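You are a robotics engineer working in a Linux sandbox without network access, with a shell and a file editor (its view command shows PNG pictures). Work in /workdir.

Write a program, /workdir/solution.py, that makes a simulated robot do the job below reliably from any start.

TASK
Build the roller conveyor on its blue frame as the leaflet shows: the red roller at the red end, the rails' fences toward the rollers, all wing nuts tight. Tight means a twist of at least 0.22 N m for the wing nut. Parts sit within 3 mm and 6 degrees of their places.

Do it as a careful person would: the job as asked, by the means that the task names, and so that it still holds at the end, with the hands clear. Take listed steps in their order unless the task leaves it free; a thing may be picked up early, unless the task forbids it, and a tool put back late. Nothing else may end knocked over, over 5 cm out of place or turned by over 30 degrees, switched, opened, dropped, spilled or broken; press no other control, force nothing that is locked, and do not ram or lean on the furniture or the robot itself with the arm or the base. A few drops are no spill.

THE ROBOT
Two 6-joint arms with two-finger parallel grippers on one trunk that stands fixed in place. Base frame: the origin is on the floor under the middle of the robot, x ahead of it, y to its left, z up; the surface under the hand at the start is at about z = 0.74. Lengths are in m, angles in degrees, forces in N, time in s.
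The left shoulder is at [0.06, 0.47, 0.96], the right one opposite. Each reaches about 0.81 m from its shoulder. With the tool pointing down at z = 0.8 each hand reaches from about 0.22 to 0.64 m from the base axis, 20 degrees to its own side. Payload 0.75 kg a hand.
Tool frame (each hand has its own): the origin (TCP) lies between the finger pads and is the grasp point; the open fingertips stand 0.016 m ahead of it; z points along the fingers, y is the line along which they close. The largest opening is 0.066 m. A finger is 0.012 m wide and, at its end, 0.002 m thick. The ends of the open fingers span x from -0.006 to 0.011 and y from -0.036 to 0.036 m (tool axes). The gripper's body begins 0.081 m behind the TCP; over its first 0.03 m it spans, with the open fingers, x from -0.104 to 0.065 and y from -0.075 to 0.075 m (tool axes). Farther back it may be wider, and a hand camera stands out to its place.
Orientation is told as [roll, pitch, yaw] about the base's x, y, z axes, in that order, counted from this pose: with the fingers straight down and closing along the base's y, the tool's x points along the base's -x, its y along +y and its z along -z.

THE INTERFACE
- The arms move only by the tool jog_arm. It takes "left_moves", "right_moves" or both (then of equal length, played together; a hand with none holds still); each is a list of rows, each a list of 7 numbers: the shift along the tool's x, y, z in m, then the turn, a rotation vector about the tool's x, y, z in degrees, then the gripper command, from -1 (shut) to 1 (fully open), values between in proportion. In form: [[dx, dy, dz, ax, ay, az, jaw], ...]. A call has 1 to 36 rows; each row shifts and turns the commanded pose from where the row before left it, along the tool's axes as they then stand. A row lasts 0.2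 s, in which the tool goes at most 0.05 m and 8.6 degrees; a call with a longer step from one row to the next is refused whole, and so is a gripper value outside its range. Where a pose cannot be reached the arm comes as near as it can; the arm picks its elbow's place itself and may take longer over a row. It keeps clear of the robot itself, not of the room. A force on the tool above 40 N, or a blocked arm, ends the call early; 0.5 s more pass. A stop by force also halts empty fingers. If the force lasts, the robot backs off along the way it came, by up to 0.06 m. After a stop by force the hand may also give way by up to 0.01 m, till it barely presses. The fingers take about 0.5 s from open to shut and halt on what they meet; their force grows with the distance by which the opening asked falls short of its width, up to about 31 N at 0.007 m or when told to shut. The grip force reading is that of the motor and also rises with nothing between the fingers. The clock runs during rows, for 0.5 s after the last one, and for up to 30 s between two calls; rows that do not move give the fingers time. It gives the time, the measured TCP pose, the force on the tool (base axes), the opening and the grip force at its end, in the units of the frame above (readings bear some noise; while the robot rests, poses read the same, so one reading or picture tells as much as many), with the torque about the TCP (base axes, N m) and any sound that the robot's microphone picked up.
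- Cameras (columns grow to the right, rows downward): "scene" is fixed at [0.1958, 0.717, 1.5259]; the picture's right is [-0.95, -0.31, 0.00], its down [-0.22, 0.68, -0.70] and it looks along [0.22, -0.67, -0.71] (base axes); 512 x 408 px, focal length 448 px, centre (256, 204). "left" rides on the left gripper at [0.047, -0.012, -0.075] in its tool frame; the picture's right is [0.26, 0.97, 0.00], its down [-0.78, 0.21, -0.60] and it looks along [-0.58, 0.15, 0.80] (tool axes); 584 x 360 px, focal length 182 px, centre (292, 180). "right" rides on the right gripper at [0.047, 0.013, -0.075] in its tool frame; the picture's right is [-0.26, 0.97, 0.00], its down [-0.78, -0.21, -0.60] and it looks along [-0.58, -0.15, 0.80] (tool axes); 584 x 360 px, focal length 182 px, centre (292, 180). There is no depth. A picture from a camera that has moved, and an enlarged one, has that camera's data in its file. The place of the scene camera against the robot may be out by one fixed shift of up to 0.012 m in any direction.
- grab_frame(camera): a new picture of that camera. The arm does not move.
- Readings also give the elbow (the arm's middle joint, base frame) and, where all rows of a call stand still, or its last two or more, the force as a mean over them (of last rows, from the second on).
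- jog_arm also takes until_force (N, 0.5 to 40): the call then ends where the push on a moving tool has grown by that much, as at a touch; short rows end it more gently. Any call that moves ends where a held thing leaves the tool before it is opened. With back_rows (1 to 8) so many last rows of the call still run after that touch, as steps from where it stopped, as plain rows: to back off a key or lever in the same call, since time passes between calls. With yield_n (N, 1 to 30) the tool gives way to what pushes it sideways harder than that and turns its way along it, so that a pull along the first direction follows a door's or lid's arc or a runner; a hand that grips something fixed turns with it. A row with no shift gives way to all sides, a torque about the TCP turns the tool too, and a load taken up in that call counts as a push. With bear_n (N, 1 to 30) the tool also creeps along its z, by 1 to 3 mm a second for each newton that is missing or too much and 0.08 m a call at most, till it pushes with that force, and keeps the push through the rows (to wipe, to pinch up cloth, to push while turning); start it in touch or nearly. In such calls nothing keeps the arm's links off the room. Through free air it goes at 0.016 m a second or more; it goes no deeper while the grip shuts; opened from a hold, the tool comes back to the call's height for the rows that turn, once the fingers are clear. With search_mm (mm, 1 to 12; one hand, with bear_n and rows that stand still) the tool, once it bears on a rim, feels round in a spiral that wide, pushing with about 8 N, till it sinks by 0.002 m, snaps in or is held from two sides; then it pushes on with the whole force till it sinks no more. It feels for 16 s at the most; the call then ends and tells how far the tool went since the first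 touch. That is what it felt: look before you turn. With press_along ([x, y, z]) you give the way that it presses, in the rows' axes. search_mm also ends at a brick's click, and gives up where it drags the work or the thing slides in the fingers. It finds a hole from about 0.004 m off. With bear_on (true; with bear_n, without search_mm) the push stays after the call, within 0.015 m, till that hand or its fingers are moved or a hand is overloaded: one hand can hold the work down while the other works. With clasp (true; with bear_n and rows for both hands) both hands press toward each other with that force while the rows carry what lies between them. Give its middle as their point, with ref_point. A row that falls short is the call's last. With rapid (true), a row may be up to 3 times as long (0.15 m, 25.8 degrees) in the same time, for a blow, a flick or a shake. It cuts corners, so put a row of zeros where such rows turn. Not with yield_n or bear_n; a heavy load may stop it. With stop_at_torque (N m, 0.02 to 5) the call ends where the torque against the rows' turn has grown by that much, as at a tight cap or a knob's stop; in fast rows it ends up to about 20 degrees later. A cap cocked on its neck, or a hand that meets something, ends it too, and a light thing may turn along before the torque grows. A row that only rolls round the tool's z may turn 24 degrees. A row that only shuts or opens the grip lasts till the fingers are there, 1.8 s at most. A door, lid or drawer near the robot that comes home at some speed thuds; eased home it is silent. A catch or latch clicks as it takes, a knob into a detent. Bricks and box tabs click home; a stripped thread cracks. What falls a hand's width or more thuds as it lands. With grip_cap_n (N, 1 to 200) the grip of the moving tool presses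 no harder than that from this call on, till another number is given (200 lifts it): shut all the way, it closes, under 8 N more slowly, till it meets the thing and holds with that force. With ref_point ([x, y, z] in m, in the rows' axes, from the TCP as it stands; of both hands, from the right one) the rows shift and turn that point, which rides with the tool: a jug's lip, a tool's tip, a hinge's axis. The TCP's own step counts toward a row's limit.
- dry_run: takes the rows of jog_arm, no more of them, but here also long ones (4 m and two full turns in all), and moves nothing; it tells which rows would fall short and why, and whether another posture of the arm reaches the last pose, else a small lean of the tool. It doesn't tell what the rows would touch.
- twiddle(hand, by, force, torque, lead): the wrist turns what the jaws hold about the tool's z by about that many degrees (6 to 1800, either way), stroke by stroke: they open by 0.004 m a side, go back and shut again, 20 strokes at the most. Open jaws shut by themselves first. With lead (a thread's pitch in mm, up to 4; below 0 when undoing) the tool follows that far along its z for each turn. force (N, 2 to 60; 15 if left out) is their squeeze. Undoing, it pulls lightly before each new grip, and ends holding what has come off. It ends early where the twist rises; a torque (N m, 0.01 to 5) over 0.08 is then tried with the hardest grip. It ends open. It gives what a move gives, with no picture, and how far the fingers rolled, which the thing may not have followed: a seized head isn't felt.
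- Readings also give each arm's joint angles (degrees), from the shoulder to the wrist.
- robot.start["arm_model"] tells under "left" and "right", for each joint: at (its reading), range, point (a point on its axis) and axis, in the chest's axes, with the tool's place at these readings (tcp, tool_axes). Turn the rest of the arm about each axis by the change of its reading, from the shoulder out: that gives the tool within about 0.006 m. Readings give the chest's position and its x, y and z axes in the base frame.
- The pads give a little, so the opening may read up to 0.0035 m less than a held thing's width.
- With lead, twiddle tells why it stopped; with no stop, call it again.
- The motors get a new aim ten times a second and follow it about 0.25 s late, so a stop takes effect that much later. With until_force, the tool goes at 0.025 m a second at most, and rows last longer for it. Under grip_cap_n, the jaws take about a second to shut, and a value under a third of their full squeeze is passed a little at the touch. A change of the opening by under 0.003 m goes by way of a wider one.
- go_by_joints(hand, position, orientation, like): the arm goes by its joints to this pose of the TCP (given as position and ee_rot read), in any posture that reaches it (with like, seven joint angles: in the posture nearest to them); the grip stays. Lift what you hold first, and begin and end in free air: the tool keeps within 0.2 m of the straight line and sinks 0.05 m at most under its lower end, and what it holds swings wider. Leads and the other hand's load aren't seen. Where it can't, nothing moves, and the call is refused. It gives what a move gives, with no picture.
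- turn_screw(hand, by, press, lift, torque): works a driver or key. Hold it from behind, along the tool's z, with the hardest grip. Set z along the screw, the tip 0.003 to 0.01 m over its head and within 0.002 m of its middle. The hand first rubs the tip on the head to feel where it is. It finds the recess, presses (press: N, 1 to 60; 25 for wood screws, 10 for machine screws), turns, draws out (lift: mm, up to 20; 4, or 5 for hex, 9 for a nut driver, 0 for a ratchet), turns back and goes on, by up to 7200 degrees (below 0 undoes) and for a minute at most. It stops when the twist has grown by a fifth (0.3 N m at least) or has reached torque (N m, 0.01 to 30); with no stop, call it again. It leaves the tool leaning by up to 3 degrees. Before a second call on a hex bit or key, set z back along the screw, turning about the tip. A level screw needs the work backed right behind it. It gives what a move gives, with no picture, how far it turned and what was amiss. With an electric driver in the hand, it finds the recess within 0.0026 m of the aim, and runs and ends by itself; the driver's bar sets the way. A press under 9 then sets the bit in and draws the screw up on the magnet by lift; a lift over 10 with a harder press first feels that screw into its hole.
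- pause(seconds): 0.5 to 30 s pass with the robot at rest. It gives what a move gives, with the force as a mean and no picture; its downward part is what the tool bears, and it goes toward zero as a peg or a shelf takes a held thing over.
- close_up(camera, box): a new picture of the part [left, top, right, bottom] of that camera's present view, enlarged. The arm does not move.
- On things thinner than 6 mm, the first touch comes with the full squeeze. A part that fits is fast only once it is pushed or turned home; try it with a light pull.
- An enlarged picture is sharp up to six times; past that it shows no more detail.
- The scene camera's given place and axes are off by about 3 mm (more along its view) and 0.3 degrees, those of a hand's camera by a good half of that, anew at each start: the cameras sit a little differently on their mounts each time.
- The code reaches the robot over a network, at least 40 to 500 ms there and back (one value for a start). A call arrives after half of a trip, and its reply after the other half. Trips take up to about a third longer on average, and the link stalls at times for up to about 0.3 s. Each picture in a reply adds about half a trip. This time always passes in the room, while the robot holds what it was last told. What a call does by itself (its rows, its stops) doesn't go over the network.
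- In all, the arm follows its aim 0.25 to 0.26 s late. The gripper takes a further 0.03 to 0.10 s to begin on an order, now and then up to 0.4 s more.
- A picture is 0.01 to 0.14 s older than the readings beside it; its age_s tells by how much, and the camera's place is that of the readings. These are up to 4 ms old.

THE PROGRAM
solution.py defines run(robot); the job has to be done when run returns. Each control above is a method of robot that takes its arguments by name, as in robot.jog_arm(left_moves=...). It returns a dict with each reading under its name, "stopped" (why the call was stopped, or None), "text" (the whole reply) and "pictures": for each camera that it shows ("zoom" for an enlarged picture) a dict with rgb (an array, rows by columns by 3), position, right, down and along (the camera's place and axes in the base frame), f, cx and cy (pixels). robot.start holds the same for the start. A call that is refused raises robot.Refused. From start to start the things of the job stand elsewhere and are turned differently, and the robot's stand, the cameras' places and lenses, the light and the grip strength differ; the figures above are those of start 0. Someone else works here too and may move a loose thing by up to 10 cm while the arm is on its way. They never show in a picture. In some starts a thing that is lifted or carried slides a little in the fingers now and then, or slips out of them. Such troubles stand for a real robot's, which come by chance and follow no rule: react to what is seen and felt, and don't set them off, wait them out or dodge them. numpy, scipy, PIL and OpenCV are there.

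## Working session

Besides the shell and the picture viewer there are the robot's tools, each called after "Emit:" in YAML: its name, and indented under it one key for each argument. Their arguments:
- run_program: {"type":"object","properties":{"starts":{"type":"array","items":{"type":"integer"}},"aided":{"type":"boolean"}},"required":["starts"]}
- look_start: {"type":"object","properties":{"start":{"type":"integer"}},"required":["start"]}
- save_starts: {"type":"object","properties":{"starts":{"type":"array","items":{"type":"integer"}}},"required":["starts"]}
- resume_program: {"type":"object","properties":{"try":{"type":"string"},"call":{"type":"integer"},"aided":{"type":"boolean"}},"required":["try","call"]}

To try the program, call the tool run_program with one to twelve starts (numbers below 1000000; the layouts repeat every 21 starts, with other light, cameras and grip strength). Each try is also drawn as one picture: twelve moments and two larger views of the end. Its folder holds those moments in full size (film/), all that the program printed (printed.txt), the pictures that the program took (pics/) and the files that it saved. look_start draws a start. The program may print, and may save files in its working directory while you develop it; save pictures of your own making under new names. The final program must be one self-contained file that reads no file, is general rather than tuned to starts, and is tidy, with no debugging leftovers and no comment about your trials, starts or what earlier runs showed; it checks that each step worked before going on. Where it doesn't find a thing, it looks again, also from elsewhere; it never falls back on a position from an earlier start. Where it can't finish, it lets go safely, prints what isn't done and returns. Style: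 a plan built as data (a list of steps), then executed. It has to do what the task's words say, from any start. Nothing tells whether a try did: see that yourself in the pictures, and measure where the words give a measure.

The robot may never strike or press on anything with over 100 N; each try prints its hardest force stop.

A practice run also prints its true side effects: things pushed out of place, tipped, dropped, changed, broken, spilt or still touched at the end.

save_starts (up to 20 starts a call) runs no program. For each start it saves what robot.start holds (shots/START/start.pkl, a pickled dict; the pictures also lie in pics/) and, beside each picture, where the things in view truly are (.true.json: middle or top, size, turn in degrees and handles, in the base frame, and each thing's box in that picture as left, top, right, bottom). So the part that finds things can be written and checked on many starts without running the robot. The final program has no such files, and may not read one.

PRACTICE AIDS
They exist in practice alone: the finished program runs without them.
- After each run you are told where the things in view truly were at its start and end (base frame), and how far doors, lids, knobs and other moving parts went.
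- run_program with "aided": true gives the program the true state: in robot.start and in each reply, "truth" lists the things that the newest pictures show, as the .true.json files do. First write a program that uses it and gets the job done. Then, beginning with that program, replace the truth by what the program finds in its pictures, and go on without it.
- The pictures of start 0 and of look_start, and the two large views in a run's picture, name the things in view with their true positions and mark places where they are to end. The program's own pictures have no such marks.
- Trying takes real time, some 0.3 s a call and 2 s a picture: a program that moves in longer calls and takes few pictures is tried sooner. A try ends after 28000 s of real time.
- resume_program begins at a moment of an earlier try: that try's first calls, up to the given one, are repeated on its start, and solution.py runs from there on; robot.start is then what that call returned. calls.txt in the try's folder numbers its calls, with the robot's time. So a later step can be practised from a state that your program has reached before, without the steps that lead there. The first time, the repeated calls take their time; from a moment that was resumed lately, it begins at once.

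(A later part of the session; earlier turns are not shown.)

View /tmp/a.png

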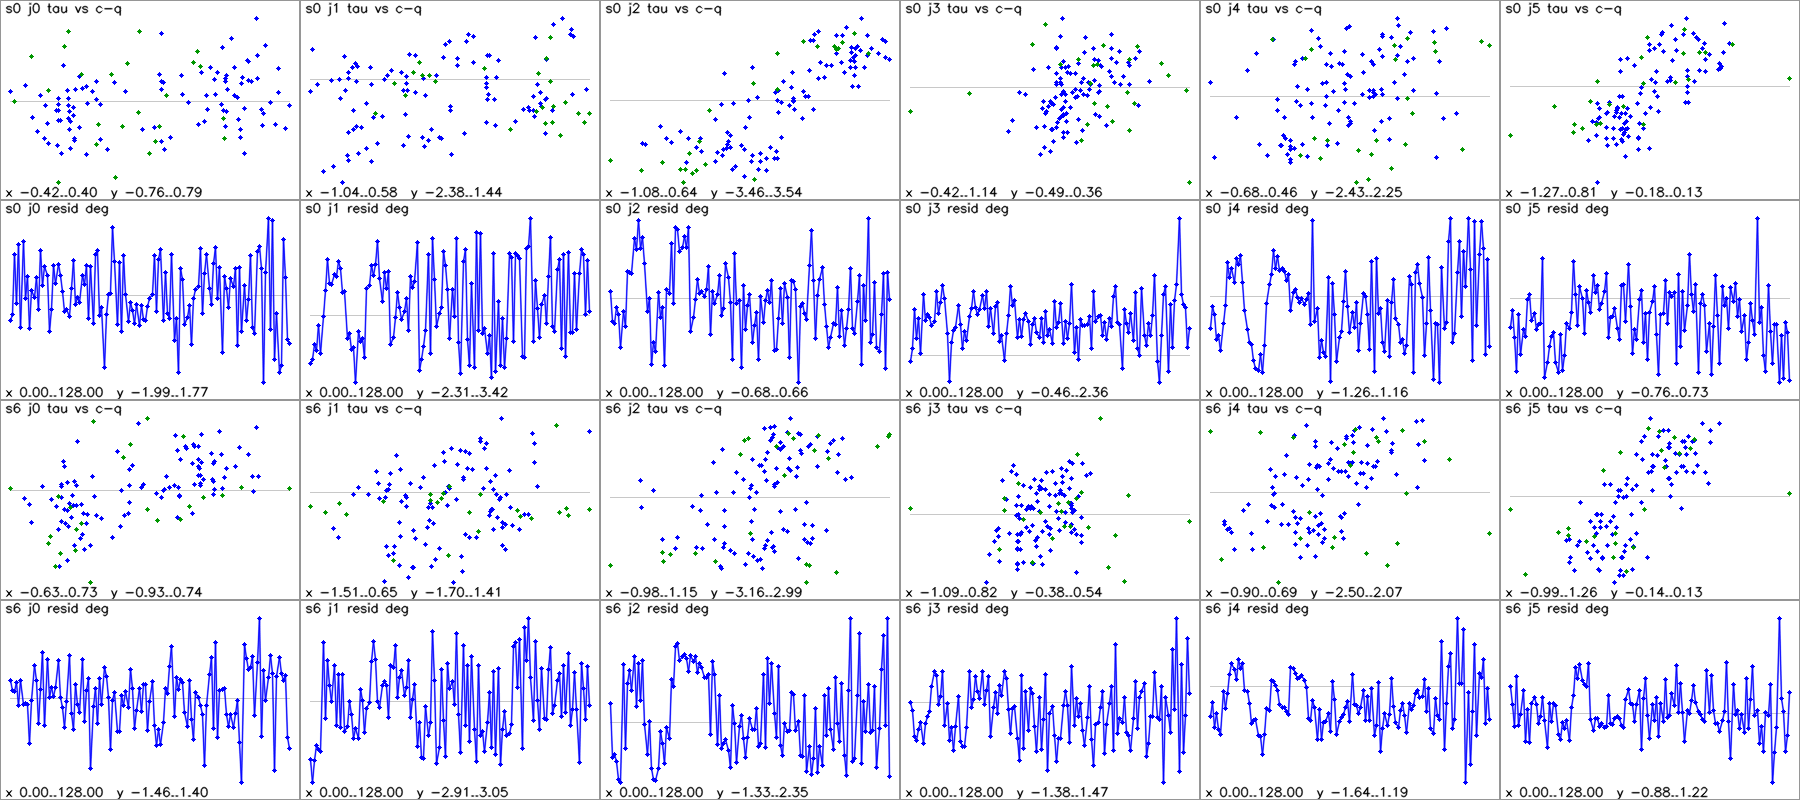

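```bash
cd /workdir; ls; ls dev runs; wc -l dev/*.py
```

```text
dev
mont.py
pics
runs
shots
solution.py
start0
stats.py
dev:
__pycache__
basic.py
findframe0.py
frames0.pkl
geo.py
id1.py
id2.py
id3.py
id4.py
id_0.pkl
id_6.pkl
id_9.pkl
kin.py
m_fingers.py
m_frame.py
m_frame2.py
m_rest.py
models0.py
p_fingers.pkl
p_frame.pkl
p_frame2.pkl
plot.py
util.py

runs:
002_start0
003_start0
004_start0
005_start0
006_start0
007_start0
007_start6
007_start9
   42 dev/basic.py
   32 dev/findframe0.py
  209 dev/geo.py
   28 dev/id1.py
   11 dev/id2.py
   29 dev/id3.py
   19 dev/id4.py
   33 dev/kin.py
   20 dev/m_fingers.py
   20 dev/m_frame.py
   25 dev/m_frame2.py
   44 dev/m_rest.py
   47 dev/models0.py
   13 dev/plot.py
   12 dev/util.py
  584 total
```

```bash
cd /workdir; cat dev/geo.py
```

```text
import numpy as np, cv2
from scipy.spatial import ConvexHull
from scipy.spatial.transform import Rotation as Rot

def pose(p=(0, 0, 0), R=None):
    T = np.eye(4)
    T[:3, 3] = p
    if R is not None:
        T[:3, :3] = R
    return T
def inv(T):
    return pose(-T[:3, :3].T @ T[:3, 3], T[:3, :3].T)
def apply(T, P):
    return np.asarray(P) @ T[:3, :3].T + T[:3, 3]
def turn(v):
    return cv2.Rodrigues(np.asarray(v, float))[0]
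def step(x):
    return pose(x[:3], turn(x[3:]))
def unstep(T):
    return np.r_[T[:3, 3], Rot.from_matrix(T[:3, :3]).as_rotvec()]
def unit(v):
    return v / (np.linalg.norm(v, axis=-1, keepdims=True) + 1e-12)
def box(x, y, z):
    return [(a, b, c) for a in x for b in y for c in z]
def ring(r, z, n=24, at=(0, 0)):
    return [(at[0] + r * np.cos(a), at[1] + r * np.sin(a), z) for a in np.arange(n) * 2 * np.pi / n]

class Shape:
    def __init__(self, solids, gap, rims=()):
        solids = [np.array(s, float) / 1000 for s in solids]
        self.solids = solids
        planes, self.first, rows, base = [], [], [], 0
        for s in solids:
            hull = ConvexHull(s)
            self.first.append(len(planes))
            planes += list(np.unique(hull.equations.round(7), axis=0))
            for i, (tri, near) in enumerate(zip(hull.simplices, hull.neighbors)):
                for k, j in enumerate(near):
                    n1, n2 = hull.equations[i, :3], hull.equations[j, :3]
                    if j > i and n1 @ n2 < 0.9995:
                        a, b = np.delete(tri, k)
                        n = max(1, round(np.linalg.norm(s[a] - s[b]) * 1000 / gap))
                        rows += [(base + a, base + b, (m + 0.5) / n, *n1, *n2, len(self.first) - 1) for m in range(n)]
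            base += len(s)
        rims = [np.array(s, float) / 1000 for s in rims]
        for s in rims:
            up = unit(np.cross(s[1] - s[0], s[2] - s[1]))
            rows += [(base + m, base + (m + 1) % len(s), 0.5, *up, *up, -1) for m in range(len(s))]
            base += len(s)
        self.planes = np.array(planes)
        V = np.vstack(solids + rims)
        rows = np.array(rows)
        a, b, s = rows[:, 0].astype(int), rows[:, 1].astype(int), rows[:, 2:3]
        pts = V[a] * (1 - s) + V[b] * s
        n1, n2 = rows[:, 3:6], rows[:, 6:9]
        free = (self.distance(pts + 2e-4 * n1) > 5e-5) & (self.distance(pts + 2e-4 * n2) > 5e-5)
        self.V, self.a, self.b, self.s = V, a[free], b[free], s[free]
        self.pts, self.n1, self.n2 = pts[free], n1[free], n2[free]
        self.along = unit(V[b] - V[a])[free]
        self.solid = rows[free, 9].astype(int)
        self.sharp = ((n1 * n2).sum(1) < 0.6)[free] | (self.solid < 0)
    def distance(self, P):
        return np.maximum.reduceat(P @ self.planes[:, :3].T + self.planes[:, 3], self.first, axis=1).min(1)
    def hides(self, P, eye, grow=-5e-5):
        d0 = (P @ self.planes[:, :3].T + self.planes[:, 3] - grow).astype(np.float32)
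        d1 = (self.planes[:, :3] @ eye + self.planes[:, 3] - grow).astype(np.float32)
        t = d0 / np.where(d0 == d1, 1e-9, d0 - d1)
        enter = np.maximum.reduceat(np.where(d0 > 0, np.where(d1 > 0, 2, t), 0), self.first, axis=1)
        leave = np.minimum.reduceat(np.where((d1 > 0) & (d0 <= 0), t, 1), self.first, axis=1)
        return (enter < leave).any(1)

class Pic:
    def __init__(self, p):
        self.rgb = p['rgb']; self.f = p['f']; self.c = np.array([p['cx'], p['cy']]) - 0.5
        U, _, V = np.linalg.svd(np.c_[p['right'], p['down'], p['along']])
        self.T = pose(p['position'], U @ V)
        self.size = np.array(self.rgb.shape[1::-1])
        self.img = cv2.GaussianBlur(self.rgb.astype(np.float32), (0, 0), 0.7)
    def pixel(self, P):
        return P[..., :2] / np.maximum(P[..., 2:], 1e-3) * self.f + self.c
    def inside(self, uv, m=3):
        return ((uv > m) & (uv < self.size - 1 - m)).all(-1)

def sample(img, uv):
    return cv2.remap(img, np.ascontiguousarray(uv, np.float32), None, cv2.INTER_LINEAR, borderMode=cv2.BORDER_REPLICATE)

def outline(shape, T, pic, blockers=(), creases=True):
    eye = inv(T)[:3, 3]
    v = unit(eye - shape.pts)
    c1, c2 = (shape.n1 * v).sum(1), (shape.n2 * v).sum(1)
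    rim = (c1 > 0) != (c2 > 0)
    P = apply(T, shape.pts)
    keep = (rim | (creases & shape.sharp & (c1 > 0.12) & (c2 > 0.12))) & (P[:, 2] > 0.01) & pic.inside(pic.pixel(P))
    i = np.flatnonzero(keep)
    i = i[~shape.hides(shape.pts[i], eye)]
    for other, To, grow in blockers:
        back = inv(To)
        i = i[~other.hides(apply(back, P[i]), back[:3, 3], grow)]
    return i, rim[i]

def normals(shape, T, pic, i):
    P = apply(T, shape.pts[i])
    m = np.cross(P, shape.along[i] @ T[:3, :3].T)
    m *= np.where((m * ((shape.n1[i] + shape.n2[i]) @ T[:3, :3].T)).sum(1, keepdims=True) < 0, -1, 1)
    return P, pic.pixel(P), unit(m[:, :2])

def find_edges(pic, uv, n, reach, floor=4):
    k = np.arange(-reach - 2, reach + 3)
    at = uv[:, None] + n[:, None] * k[:, None]
    side = n[:, None, ::-1] * [1, -1]
    prof = sum(sample(pic.img, at + side * s) for s in (-1.5, 0, 1.5)) / 3
    g = np.linalg.norm(prof[:, 2:] - prof[:, :-2], axis=2)
    mid = g[:, 1:-1]
    peak = (mid >= g[:, 2:]) & (mid > g[:, :-2]) & (mid > floor)
    score = peak * np.sqrt(mid) * np.exp(-0.8 * (k[2:-2] / reach) ** 2)
    j = score.argmax(1); r = np.arange(len(j))
    a, b, c = g[r, j], g[r, j + 1], g[r, j + 2]
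    return k[2:-2][j] + 0.5 * (a - c) / np.minimum(a - 2 * b + c, -1e-6) * peak[r, j], peak[r, j], b

def jac(shape, T, pic, i, P, n):
    g = np.c_[n, -(n * P[:, :2]).sum(1) / P[:, 2]] * pic.f / P[:, 2:]
    g = g @ T[:3, :3]
    return np.c_[g, np.cross(shape.pts[i], g)]

def shift_search(shape, T, pic, reach, blockers=(), img=None):
    i, rim = outline(shape, T, pic, blockers)
    P, uv, n = normals(shape, T, pic, i)
    I = cv2.GaussianBlur(pic.img if img is None else img, (0, 0), 1.5)
    gx, gy = np.atleast_3d(cv2.Sobel(I, -1, 1, 0)), np.atleast_3d(cv2.Sobel(I, -1, 0, 1))
    gx, gy = [np.pad(g, ((reach, reach), (reach, reach), (0, 0))) for g in (gx, gy)]
    S = 0
    for (u, v), (a, b) in zip(uv.round().astype(int)[::max(1,len(uv)//200)], n[::max(1,len(uv)//200)]):
        w = np.s_[v:v + 2 * reach + 1, u:u + 2 * reach + 1]
        S = S + np.sqrt(np.linalg.norm(gx[w] * a + gy[w] * b, axis=2))
    d = np.array(np.unravel_index(S.argmax(), S.shape))[::-1] - reach
    c = uv.mean(0)
    r0, r1 = unit(np.r_[(c - pic.c) / pic.f, 1]), unit(np.r_[(c + d - pic.c) / pic.f, 1])
    return pose(R=turn(np.cross(r0, r1))) @ T, d

def fit(shape, T, pics, reaches=(12, 8, 5, 3, 2), blockers=(), prior=None, creases=True):
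    T0 = T
    prior = np.diag(1 / np.array([.02] * 3 + [.1] * 3) ** 2) if prior is None else prior
    for reach in reaches:
        idx = [outline(shape, T, pic, blockers, creases)[0] for pic in pics]
        for _ in range(3):
            J, d = [], []
            for pic, i in zip(pics, idx):
                if not len(i): continue
                P, uv, n = normals(shape, T, pic, i)
                e, ok, _g = find_edges(pic, uv, n, reach)
                J.append(jac(shape, T, pic, i, P, n)[ok]); d.append(e[ok])
            J, d = np.vstack(J), np.concatenate(d)
            x = np.zeros(6)
            for _ in range(4):
                w = 1 / (1 + ((d - J @ x) / (0.3 * reach)) ** 2) ** 2 / (0.6 * reach) ** 2
                H = J.T * w @ J
                x = np.linalg.solve(H + prior, J.T @ (w * d) + prior @ unstep(inv(T) @ T0))
            T = T @ step(x)
    return T, (abs(d - J @ x) < 1).sum() / sum(map(len, idx)), H

def draw(pic, items, k=2, blockers=()):
    im = cv2.resize(pic.rgb, None, fx=k, fy=k, interpolation=cv2.INTER_CUBIC)
    for shape, T in items:
        i, rim = outline(shape, T, pic, blockers)
        for (u, v), r in zip((pic.pixel(apply(T, shape.pts[i])) + .5) * k - .5, rim):
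            cv2.circle(im, (int(u * 16), int(v * 16)), 12, (0, 255, 0) if r else (255, 0, 255), -1, cv2.LINE_AA, 4)
    return im
def sheet(ims, out, cols=3):
    from PIL import Image
    h = max(i.shape[0] for i in ims); w = max(i.shape[1] for i in ims); cols = min(cols, len(ims))
    W = np.zeros((h * -(-len(ims) // cols), w * cols, 3), np.uint8)
    for k, im in enumerate(ims): W[k // cols * h:k // cols * h + im.shape[0], k % cols * w:k % cols * w + im.shape[1]] = im
    Image.fromarray(W).save(out)

def bundle(make, par, free, groups, reaches=(10, 8, 6, 4, 3, 2, 2), gap=2, creases=True, sig=2.0):
    """groups: list of dict(T, pics, blockers)"""
    def verts(p):
        s, r = make(**p); return np.vstack([np.array(x, float) for x in list(s) + list(r)]) / 1000
    for reach in reaches:
      for rep in range(2):
        cache = {}
        def build(ov):
            key = str(ov)
            if key not in cache:
                pp = {**par, **ov}; s, r = make(**pp); shape = Shape(s, gap, r); V = verts(pp)
                dV = [(verts({**pp, k: pp[k] + 1e-3}) - V) / 1e-3 for k in free]
                cache[key] = shape, np.stack([d[shape.a] * (1 - shape.s) + d[shape.b] * shape.s for d in dV], -1)
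            return cache[key]
        A, b = [], []; nf = len(free); N = nf + 6 * len(groups)
        for gi, g in enumerate(groups):
            shape, dP = build(g.get('par', {}))
            for pic in g['pics']:
                i, rim = outline(shape, g['T'], pic, g.get('blockers', ()), creases)
                if not len(i): continue
                P, uv, n = normals(shape, g['T'], pic, i)
                e, ok, _g = find_edges(pic, uv, n, reach)
                J = jac(shape, g['T'], pic, i, P, n)
                row = np.zeros((len(i), N)); row[:, :nf] = np.einsum('ni,nik->nk', J[:, :3], dP[i]); row[:, nf + 6 * gi:nf + 6 * gi + 6] = J
                A.append(row[ok]); b.append(e[ok])
        A, b = np.vstack(A), np.concatenate(b)
        pr = np.diag(1 / np.concatenate([[sig] * nf] + [g.get('sd', [.01] * 3 + [.05] * 3) for g in groups]) ** 2)
        x = np.zeros(N)
        for _ in range(4):
            w = 1 / (1 + ((b - A @ x) / (0.4 * reach)) ** 2) ** 2 / (0.5 * reach) ** 2
            x = np.linalg.solve(A.T * w @ A + pr, A.T @ (w * b))
        for k, v in zip(free, x): par[k] += v
        for gi, g in enumerate(groups): g['T'] = g['T'] @ step(x[nf + 6 * gi:nf + 6 * gi + 6])
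    print('n', len(b), 'med', np.median(abs(b)).round(2), {k: round(float(par[k]), 2) for k in par})
    return par
```

```bash
cd /workdir; cat dev/models0.py dev/kin.py dev/basic.py dev/util.py dev/plot.py mont.py
```

```text
from geo import *
def fingers(o=66,zt=16.6,k=.1,y0=0.07,t0=1.1,t1=21.1,xa0=8.63,xa1=19.7,xb0=-1.74,xb1=-27.3,xc=23,zc=-53.4,rb=7.9,tb=19,dy=0,ro=0):
    S=[]
    for s in(-1,1):
        yi=lambda z:o/2+y0+k*(zt-z)
        xb=xb0+(xb1-xb0)*(zt+40)/(zt+56)
        S.append([(x,s*(yi(zt)+t),zt) for x in(xa0,xb0) for t in(0,t0)]+[(x,s*(yi(-40)+t),-40) for x in(xa1,xb) for t in(0,t1)])
        S.append([(xc+rb*np.cos(a),s*(yi(zc+rb*np.sin(a))+t),zc+rb*np.sin(a)) for a in np.arange(16)*np.pi/8 for t in(0,tb)]+[(x,s*(yi(z)+t),z) for x,z in((xa1,-40),(xb,-40),(xb1,-56),(xb1,-68)) for t in(0,t1)])
    S=[(np.array(x)+[0,dy,0])@turn([0,0,ro/100]).T for x in S]
    return S,[]
def frame(px=75.8,py=147.9,hx=11.8,hy=11.5,top=58,bw=9.9,b0=5.7,b1=25.5,sx=69.9,t=2.5,p0=10.5,nb=34,pt=58,cx=.7,cz=2,cy=.7,pitch=70,nw=9.4,sr=4,sh=75.5,sc=.5,sz=1,stx=76,sty=148,bv=.36):
    S=[]
    for b in(-1,1):
        S.append(box((-px,px),(b*py-bw,b*py+bw),(b0,b1)))
        for a in(-1,1):
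            S.append(box((a*px-hx,a*px+hx),(b*py-hy+bv,b*py+hy-bv),(0,top-bv))+box((a*px-hx+bv,a*px+hx-bv),(b*py-hy,b*py+hy),(0,top-bv))+box((a*px-hx+bv,a*px+hx-bv),(b*py-hy+bv,b*py+hy-bv),(top,)))
            at=(a*stx,b*sty)
            S.append(ring(sr,top-1,16,at)+ring(sr,sh-sz,16,at)+ring(sr-sc,sh,16,at))
    for a in(-1,1):
        x=a*sx
        S.append(box((x-t,x+t),(-py,py),(p0,nb)))
        e=[-py]+[(k-1.5)*pitch+s*nw for k in range(4) for s in(-1,1)]+[py]
        for y0,y1 in zip(e[::2],e[1::2]):
            S.append(box((x-t,x+t),(y0,y1),(nb-1,pt-cz))+box((x-t+cx,x+t-cx),(y0+cy,y1-cy),(pt,)))
    return S,[]
def bush(w=13,t=7,g=3,h=27.5,cw=8.5,c0=4,r=4.5,zc=18,ch=1.5,cv=2):
    S=[]
    for y,ww,z0 in(((-t,-g),w,0),((g,t),w,0),((-g-.5,g+.5),cw,c0)):
        S.append(box((-ww,ww),y,(z0,zc-r)))
        for s in(-1,1):
            S.append([(s*x,b,z) for x,z in((r,z0),(ww,z0),(ww,h),(r+ch,h),(r,h-cv)) for b in y])
    for s in(-1,1):
        for a0,a1 in((0,30),(30,60),(60,90)):
            S.append([(s*x,b,z) for x,z in[(r*np.sin(a),zc-r*np.cos(a)) for a in np.radians((a0,a1))]+[(r+1,zc-r-1)] for b in(-t,t)])
    return S,[]
def nut(r0=8,h=10,c=.8,rb=4.2,zb=9.2,wt=1.55,x0=6.5,z0=1,x2=19.5,z2=14,x3=18.3,x4=13,top=20,x5=6.5,z5=10):
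    S=[ring(r0-c,0)+ring(r0,c)+ring(r0,h-c)+ring(r0-c,h)]
    for s in(-1,1):S.append([(s*x,y,z) for x,z in((x0,z0),(x2,z2),(x3,top),(x4,top),(x5,z5)) for y in(-wt,wt)])
    return S,[ring(rb,zb)]
def rail(l=160,w=12,t=3,fl=120,f0=9,f1=12,h=30,hx=149,hy=0,hr=5):
    return [box((-l,l),(-w,w),(0,t)),box((-fl,fl),(f0,f1),(0,h))],[ring(hr,t,24,(s*hx,hy)) for s in(-1,1)]
def roller(r=20,l=60,ra=4,la=78):
    return [[(x,z,y) for x,y,z in ring(a,-b,n)+ring(a,b,n)] for a,b,n in((r,l,40),(ra,la,16))],[]
import inspect
def dflt(f):return {k:v.default for k,v in inspect.signature(f).parameters.items()}
def shp(f,gap=2,**k):
    s,r=f(**k);return Shape(s,gap,r)
import numpy as np
from scipy.spatial.transform import Rotation as Rot
def rx(a):c,s=np.cos(a),np.sin(a);return np.array([[1,0,0],[0,c,-s],[0,s,c]])
def ry(a):c,s=np.cos(a),np.sin(a);return np.array([[c,0,s],[0,1,0],[-s,0,c]])
def rz(a):c,s=np.cos(a),np.sin(a);return np.array([[c,-s,0],[s,c,0],[0,0,1]])
def fk(q,side,L=0.2):
    # q: six joints (rad) with the right arm's signs
    R=rz(q[0])@ry(q[1]);p=np.array([0.06,0.47*side,0.96])+R@[0.06,0,0.3]
    R=R@ry(q[2]);p=p+R@[0,0,0.3]
    R=R@rz(q[3])@ry(q[4])@rz(q[5]);p=p+R@[0,0,L]
    T=np.eye(4);T[:3,:3]=R;T[:3,3]=p;return T
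def joints(r,h):
    q=np.radians(np.delete(r[h+'_joint angles'],2))
    return q*([-1,1,1,-1,1,-1] if h=='left' else 1)
if __name__=='__main__':
    import pickle
    from basic import *
    log=pickle.load(open('/workdir/runs/005_start0/log.pkl','rb'))
    seen=set()
    for e in log[::4]:
        for h,sd in(('left',1),('right',-1)):
            k=tuple(np.round(e['read'][h+'_position'],2))
            if k in seen: continue
            seen.add(k)
            T=pose(e['read'],h);F=fk(joints(e['read'],h),sd)
            print(h,(np.linalg.inv(F)@T)[:3,3]*1e3,Rot.from_matrix(F[:3,:3].T@T[:3,:3]).as_rotvec(degrees=True))
def ik(T,side,L=0.2):
    d=T[:3,3]-L*T[:3,2]-[0.06,0.47*side,0.96]
    r=np.hypot(d[0],d[1]);D=np.linalg.norm(d);L1=np.hypot(.06,.3);L2=.3
    a=np.arctan2(r,d[2]);q1=np.arctan2(d[1],d[0])
    q2=a-np.arccos((L1**2+D**2-L2**2)/(2*L1*D))-np.arctan2(.06,.3);ps=a+np.arccos((L2**2+D**2-L1**2)/(2*L2*D))
    R=(rz(q1)@ry(ps)).T@T[:3,:3]
    return np.array([q1,q2,ps-q2,np.arctan2(R[1,2],R[0,2]),np.arccos(R[2,2]),np.arctan2(R[2,1],-R[2,0])])
import time, numpy as np, os, pickle
from scipy.spatial.transform import Rotation as Rot
np.set_printoptions(precision=4,suppress=True,linewidth=200)
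R0=np.diag([-1.,1,-1])
def pose(r,h):
    T=np.eye(4);T[:3,:3]=Rot.from_euler('xyz',r[h+'_ee_rot'],degrees=True).as_matrix()@R0;T[:3,3]=r[h+'_position'];return T
def mk(p,e):
    T=np.eye(4);T[:3,:3]=Rot.from_euler('xyz',e,degrees=True).as_matrix()@R0;T[:3,3]=p;return T
def rows(A,B,jaw,step=0.04,ang=8):
    rv=Rot.from_matrix(A[:3,:3].T@B[:3,:3]).as_rotvec()
    d=B[:3,3]-A[:3,3]
    n=int(max(1,np.ceil(np.linalg.norm(d)/step),np.ceil(np.degrees(np.linalg.norm(rv))/ang)))
    out=[]
    for i in range(n):
        R=A[:3,:3]@Rot.from_rotvec(rv*i/n).as_matrix()
        out.append([*(R.T@d/n).tolist(),*np.degrees(rv/n).tolist(),jaw])
    return out
def campose(p):
    T=np.eye(4);T[:3,:3]=np.c_[p['right'],p['down'],p['along']];T[:3,3]=p['position'];return T
class B:
    def __init__(s,robot):
        s.robot=robot;s.cmd={h:pose(robot.start,h) for h in('left','right')};s.last=robot.start;s.log=[]
        s.cam={h:np.linalg.inv(s.cmd[h])@campose(robot.start['pictures'][h]) for h in s.cmd}
        s.scene=robot.start['pictures']['scene'];s.jaw={h:1 for h in s.cmd}
    def go(s,h,p,e,jaw=None,**kw):
        if jaw is not None:s.jaw[h]=jaw
        T=mk(p,e);rw=rows(s.cmd[h],T,s.jaw[h])+[[0,0,0,0,0,0,s.jaw[h]]]*2
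        for i in range(0,len(rw),36): s.last=s.robot.jog_arm(**{h+'_moves':rw[i:i+36]},**kw)
        s.cmd[h]=T
        if s.last['stopped']:print('STOP',s.last['stopped'])
        return s.last
    def rec(s,tag,cam,p,r):
        s.log.append(dict(tag=tag,cam=cam,pic=p,read={k:v for k,v in s.last.items() if k not in('pictures','truth')},truth=r.get('truth')));return p
    def pic(s,cam,tag=''):
        r=s.robot.grab_frame(camera=cam);return s.rec(tag,cam,r['pictures'][cam],r)
    def zoom(s,cam,P,k,tag=''):
        if cam=='scene':T=campose(s.scene);f,cx,cy=s.scene['f'],256,204
        else:T=pose(s.last,cam)@s.cam[cam];f,cx,cy=182.3,292,180
        q=T[:3,:3].T@(np.array(P)-T[:3,3]);u,v=q[:2]/q[2]*f+[cx,cy]
        w,h=cx/k,cy/k;u=np.clip(u,w,2*cx-w);v=np.clip(v,h,2*cy-h)
        r=s.robot.close_up(camera=cam,box=[float(u-w),float(v-h),float(u+w),float(v+h)]);return s.rec(tag,cam,r['pictures']['zoom'],r)
    def save(s):pickle.dump(s.log,open('log.pkl','wb'))
import json, numpy as np
from PIL import Image
def loadpic(base):
    base=base[:-4] if base.endswith('.png') else base
    p=json.load(open(base+'.json'))
    p={k:(np.array(v,float) if isinstance(v,list) else v) for k,v in p.items()}
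    p['rgb']=np.array(Image.open(base+'.png').convert('RGB'))
    return p
def ray(p,u,v):
    return p['along']+p['right']*(u-p['cx'])/p['f']+p['down']*(v-p['cy'])/p['f']
def hit(p,u,v,z):
    d=ray(p,u,v);return p['position']+d*(z-p['position'][2])/d[2]
import numpy as np,cv2
COL=[(0,0,255),(0,150,0),(255,0,0),(0,150,200),(200,0,200),(0,0,0)]
def panel(series,title='',w=300,h=230,line=True):
    im=np.full((h,w,3),255,np.uint8)
    X=np.concatenate([s[0] for s in series]);Y=np.concatenate([s[1] for s in series]);x0,x1,y0,y1=X.min(),X.max(),Y.min(),Y.max()
    f=lambda x,y:(int(10+(x-x0)/(x1-x0+1e-9)*(w-20)),int(h-18-(y-y0)/(y1-y0+1e-9)*(h-36)))
    if y0<0<y1:cv2.line(im,f(x0,0),f(x1,0),(200,200,200))
    for s,c in zip(series,COL):
        p=[f(*a) for a in zip(*s)]
        if line:cv2.polylines(im,[np.array(p)],False,c,1,cv2.LINE_AA)
        for a in p:cv2.circle(im,a,2,c,-1)
    cv2.putText(im,title,(5,12),0,.42,(0,0,0),1,cv2.LINE_AA);cv2.putText(im,f'x {x0:.2f}..{x1:.2f}  y {y0:.2f}..{y1:.2f}',(5,h-4),0,.42,(0,0,0),1,cv2.LINE_AA);cv2.rectangle(im,(0,0),(w-1,h-1),(150,150,150))
    return im
import sys
from PIL import Image
def mont(files,out,cols=3,scale=1.0,rot=0):
    ims=[Image.open(f).convert('RGB') for f in files]
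    if rot: ims=[i.rotate(rot) for i in ims]
    ims=[i.resize((int(i.width*scale),int(i.height*scale)),Image.LANCZOS) for i in ims]
    w=max(i.width for i in ims);h=max(i.height for i in ims)
    cols=min(cols,len(ims))
    rows=(len(ims)+cols-1)//cols
    W=Image.new('RGB',(w*cols,h*rows))
    for k,im in enumerate(ims): W.paste(im,((k%cols)*w,(k//cols)*h))
    W.save(out)
if __name__=='__main__':
    mont(sys.argv[5:],sys.argv[1],int(sys.argv[2]),float(sys.argv[3]),int(sys.argv[4]))
```

```bash
cd /workdir; ls start0/pics shots/0 shots/0/pics; python mont.py /tmp/m.png 2 1.4 0 shots/0/pics/*scene.png shots/6/pics/*scene.png start0/pics/000_left.png start0/pics/000_right.png; cat solution.py; cat stats.py
```

```text
shots/0:
pics
start.pkl

shots/0/pics:
000_left.json
000_left.png
000_left.true.json
000_right.json
000_right.png
000_right.true.json
000_scene.json
000_scene.png
000_scene.true.json

start0/pics:
000_left.json
000_left.png
000_right.json
000_right.png
000_scene.json
000_scene.png
import sys;sys.path.insert(0,'/workdir/dev')
from basic import *
from kin import fk,ik
def run(robot):
    t0=time.time()
    s=int(os.getcwd().split('start')[-1])%21
    fx,fy,_=pickle.load(open('/workdir/dev/frames0.pkl','rb'))[s]
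    b=B(robot);rng=np.random.default_rng(1)
    h,sd,o=('right',-1,'left') if s!=0 else('left',1,'right')
    b.go(o,[0.25,-0.45*sd,1.0],[0,0,0])
    b.go(h,[fx-.09,fy+.12*sd,0.95],[0,0,-90*sd])
    b.go(h,[fx-.09,fy+.12*sd,0.875],[0,0,-90*sd])
    q0=ik(b.cmd[h],sd);L=[]
    def goq(qs,tag,pic=True):
        rw=[]
        for q in qs:
            T=fk(q,sd);rw+=rows(b.cmd[h],T,1);b.cmd[h]=T
        b.last=robot.jog_arm(**{h+'_moves':rw})
        L.append(dict(tag=tag,qs=qs,read=b.last,pic=b.robot.grab_frame(camera=h)['pictures'][h] if pic else None))
    sg=np.array([1,-1,1,1,1,1])
    st=list(np.arange(0,1.3,.25))+list(np.arange(1,-1.3,-.25))+list(np.arange(-1,1.3,.25))+list(np.arange(1,-.1,-.25))
    for a in st:goq([q0+np.radians(a)*sg],'stair')
    for k in range(6):goq([q0],'hold',False)
    q=ik(pose(b.last,h),sd)
    for k in range(8):goq([q],'centre',k%2)
    for k in range(60):
        q=ik(pose(b.last,h),sd)
        d=np.radians(rng.uniform(0.1,1.0,6))*np.sign(q0-q+rng.normal(0,.006,6))
        goq([q+d],'step',k<30)
    for k in range(24):
        while 1:
            T=mk([fx+rng.uniform(-.25,-.03),fy+sd*rng.uniform(0.0,.3),rng.uniform(.87,.98)],[rng.uniform(-20,20),rng.uniform(-25,15),-sd*rng.uniform(0,110)])
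            q=ik(T,sd)
            if np.isfinite(q).all() and q[1]<1.1 and .4<q[4]<2 and abs(q[5])<2.8:break
        goq([q,q],'pose')
    pickle.dump((h,sd,L,robot.start),open('id.pkl','wb'))
    print(t0,time.time())
import json,pickle,numpy as np
for s in range(20):
    T={}
    for c in ('scene','left','right'):
        for t in json.load(open(f'shots/{s}/pics/000_{c}.true.json'))['things']:
            T[(t['name'],tuple(t['centre']))]=t
    d=pickle.load(open(f'shots/{s}/start.pkl','rb'))
    names=set(k[0] for k in T)
    p=d['pictures']['scene']
    sm=np.array([t['centre'] for t in T.values() if t['name'] in('saddle bush','wing nut')])
    print(s,'cam',p['position'].round(2),p['f'],p['rgb'].shape[:2],'hf',d['pictures']['left']['f'],d['pictures']['right']['f'],'chest',d['chest position'],'sh',d['arm_model']['left']['point'][1], 'n',len(sm),sm.min(0),sm.max(0))
    print('    rails',[(t['centre'][:2],t['yaw']) for t in T.values() if t['name']=='guide rail'],'rol',[(t['name'][0],t['centre'][:2],t['yaw']) for t in T.values() if 'roller' in t['name']], names-{'saddle bush','wing nut','guide rail','steel roller','brake roller'}, set((t['name'][:3],tuple(t['size'])) for t in T.values()) if s<3 else '')
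```

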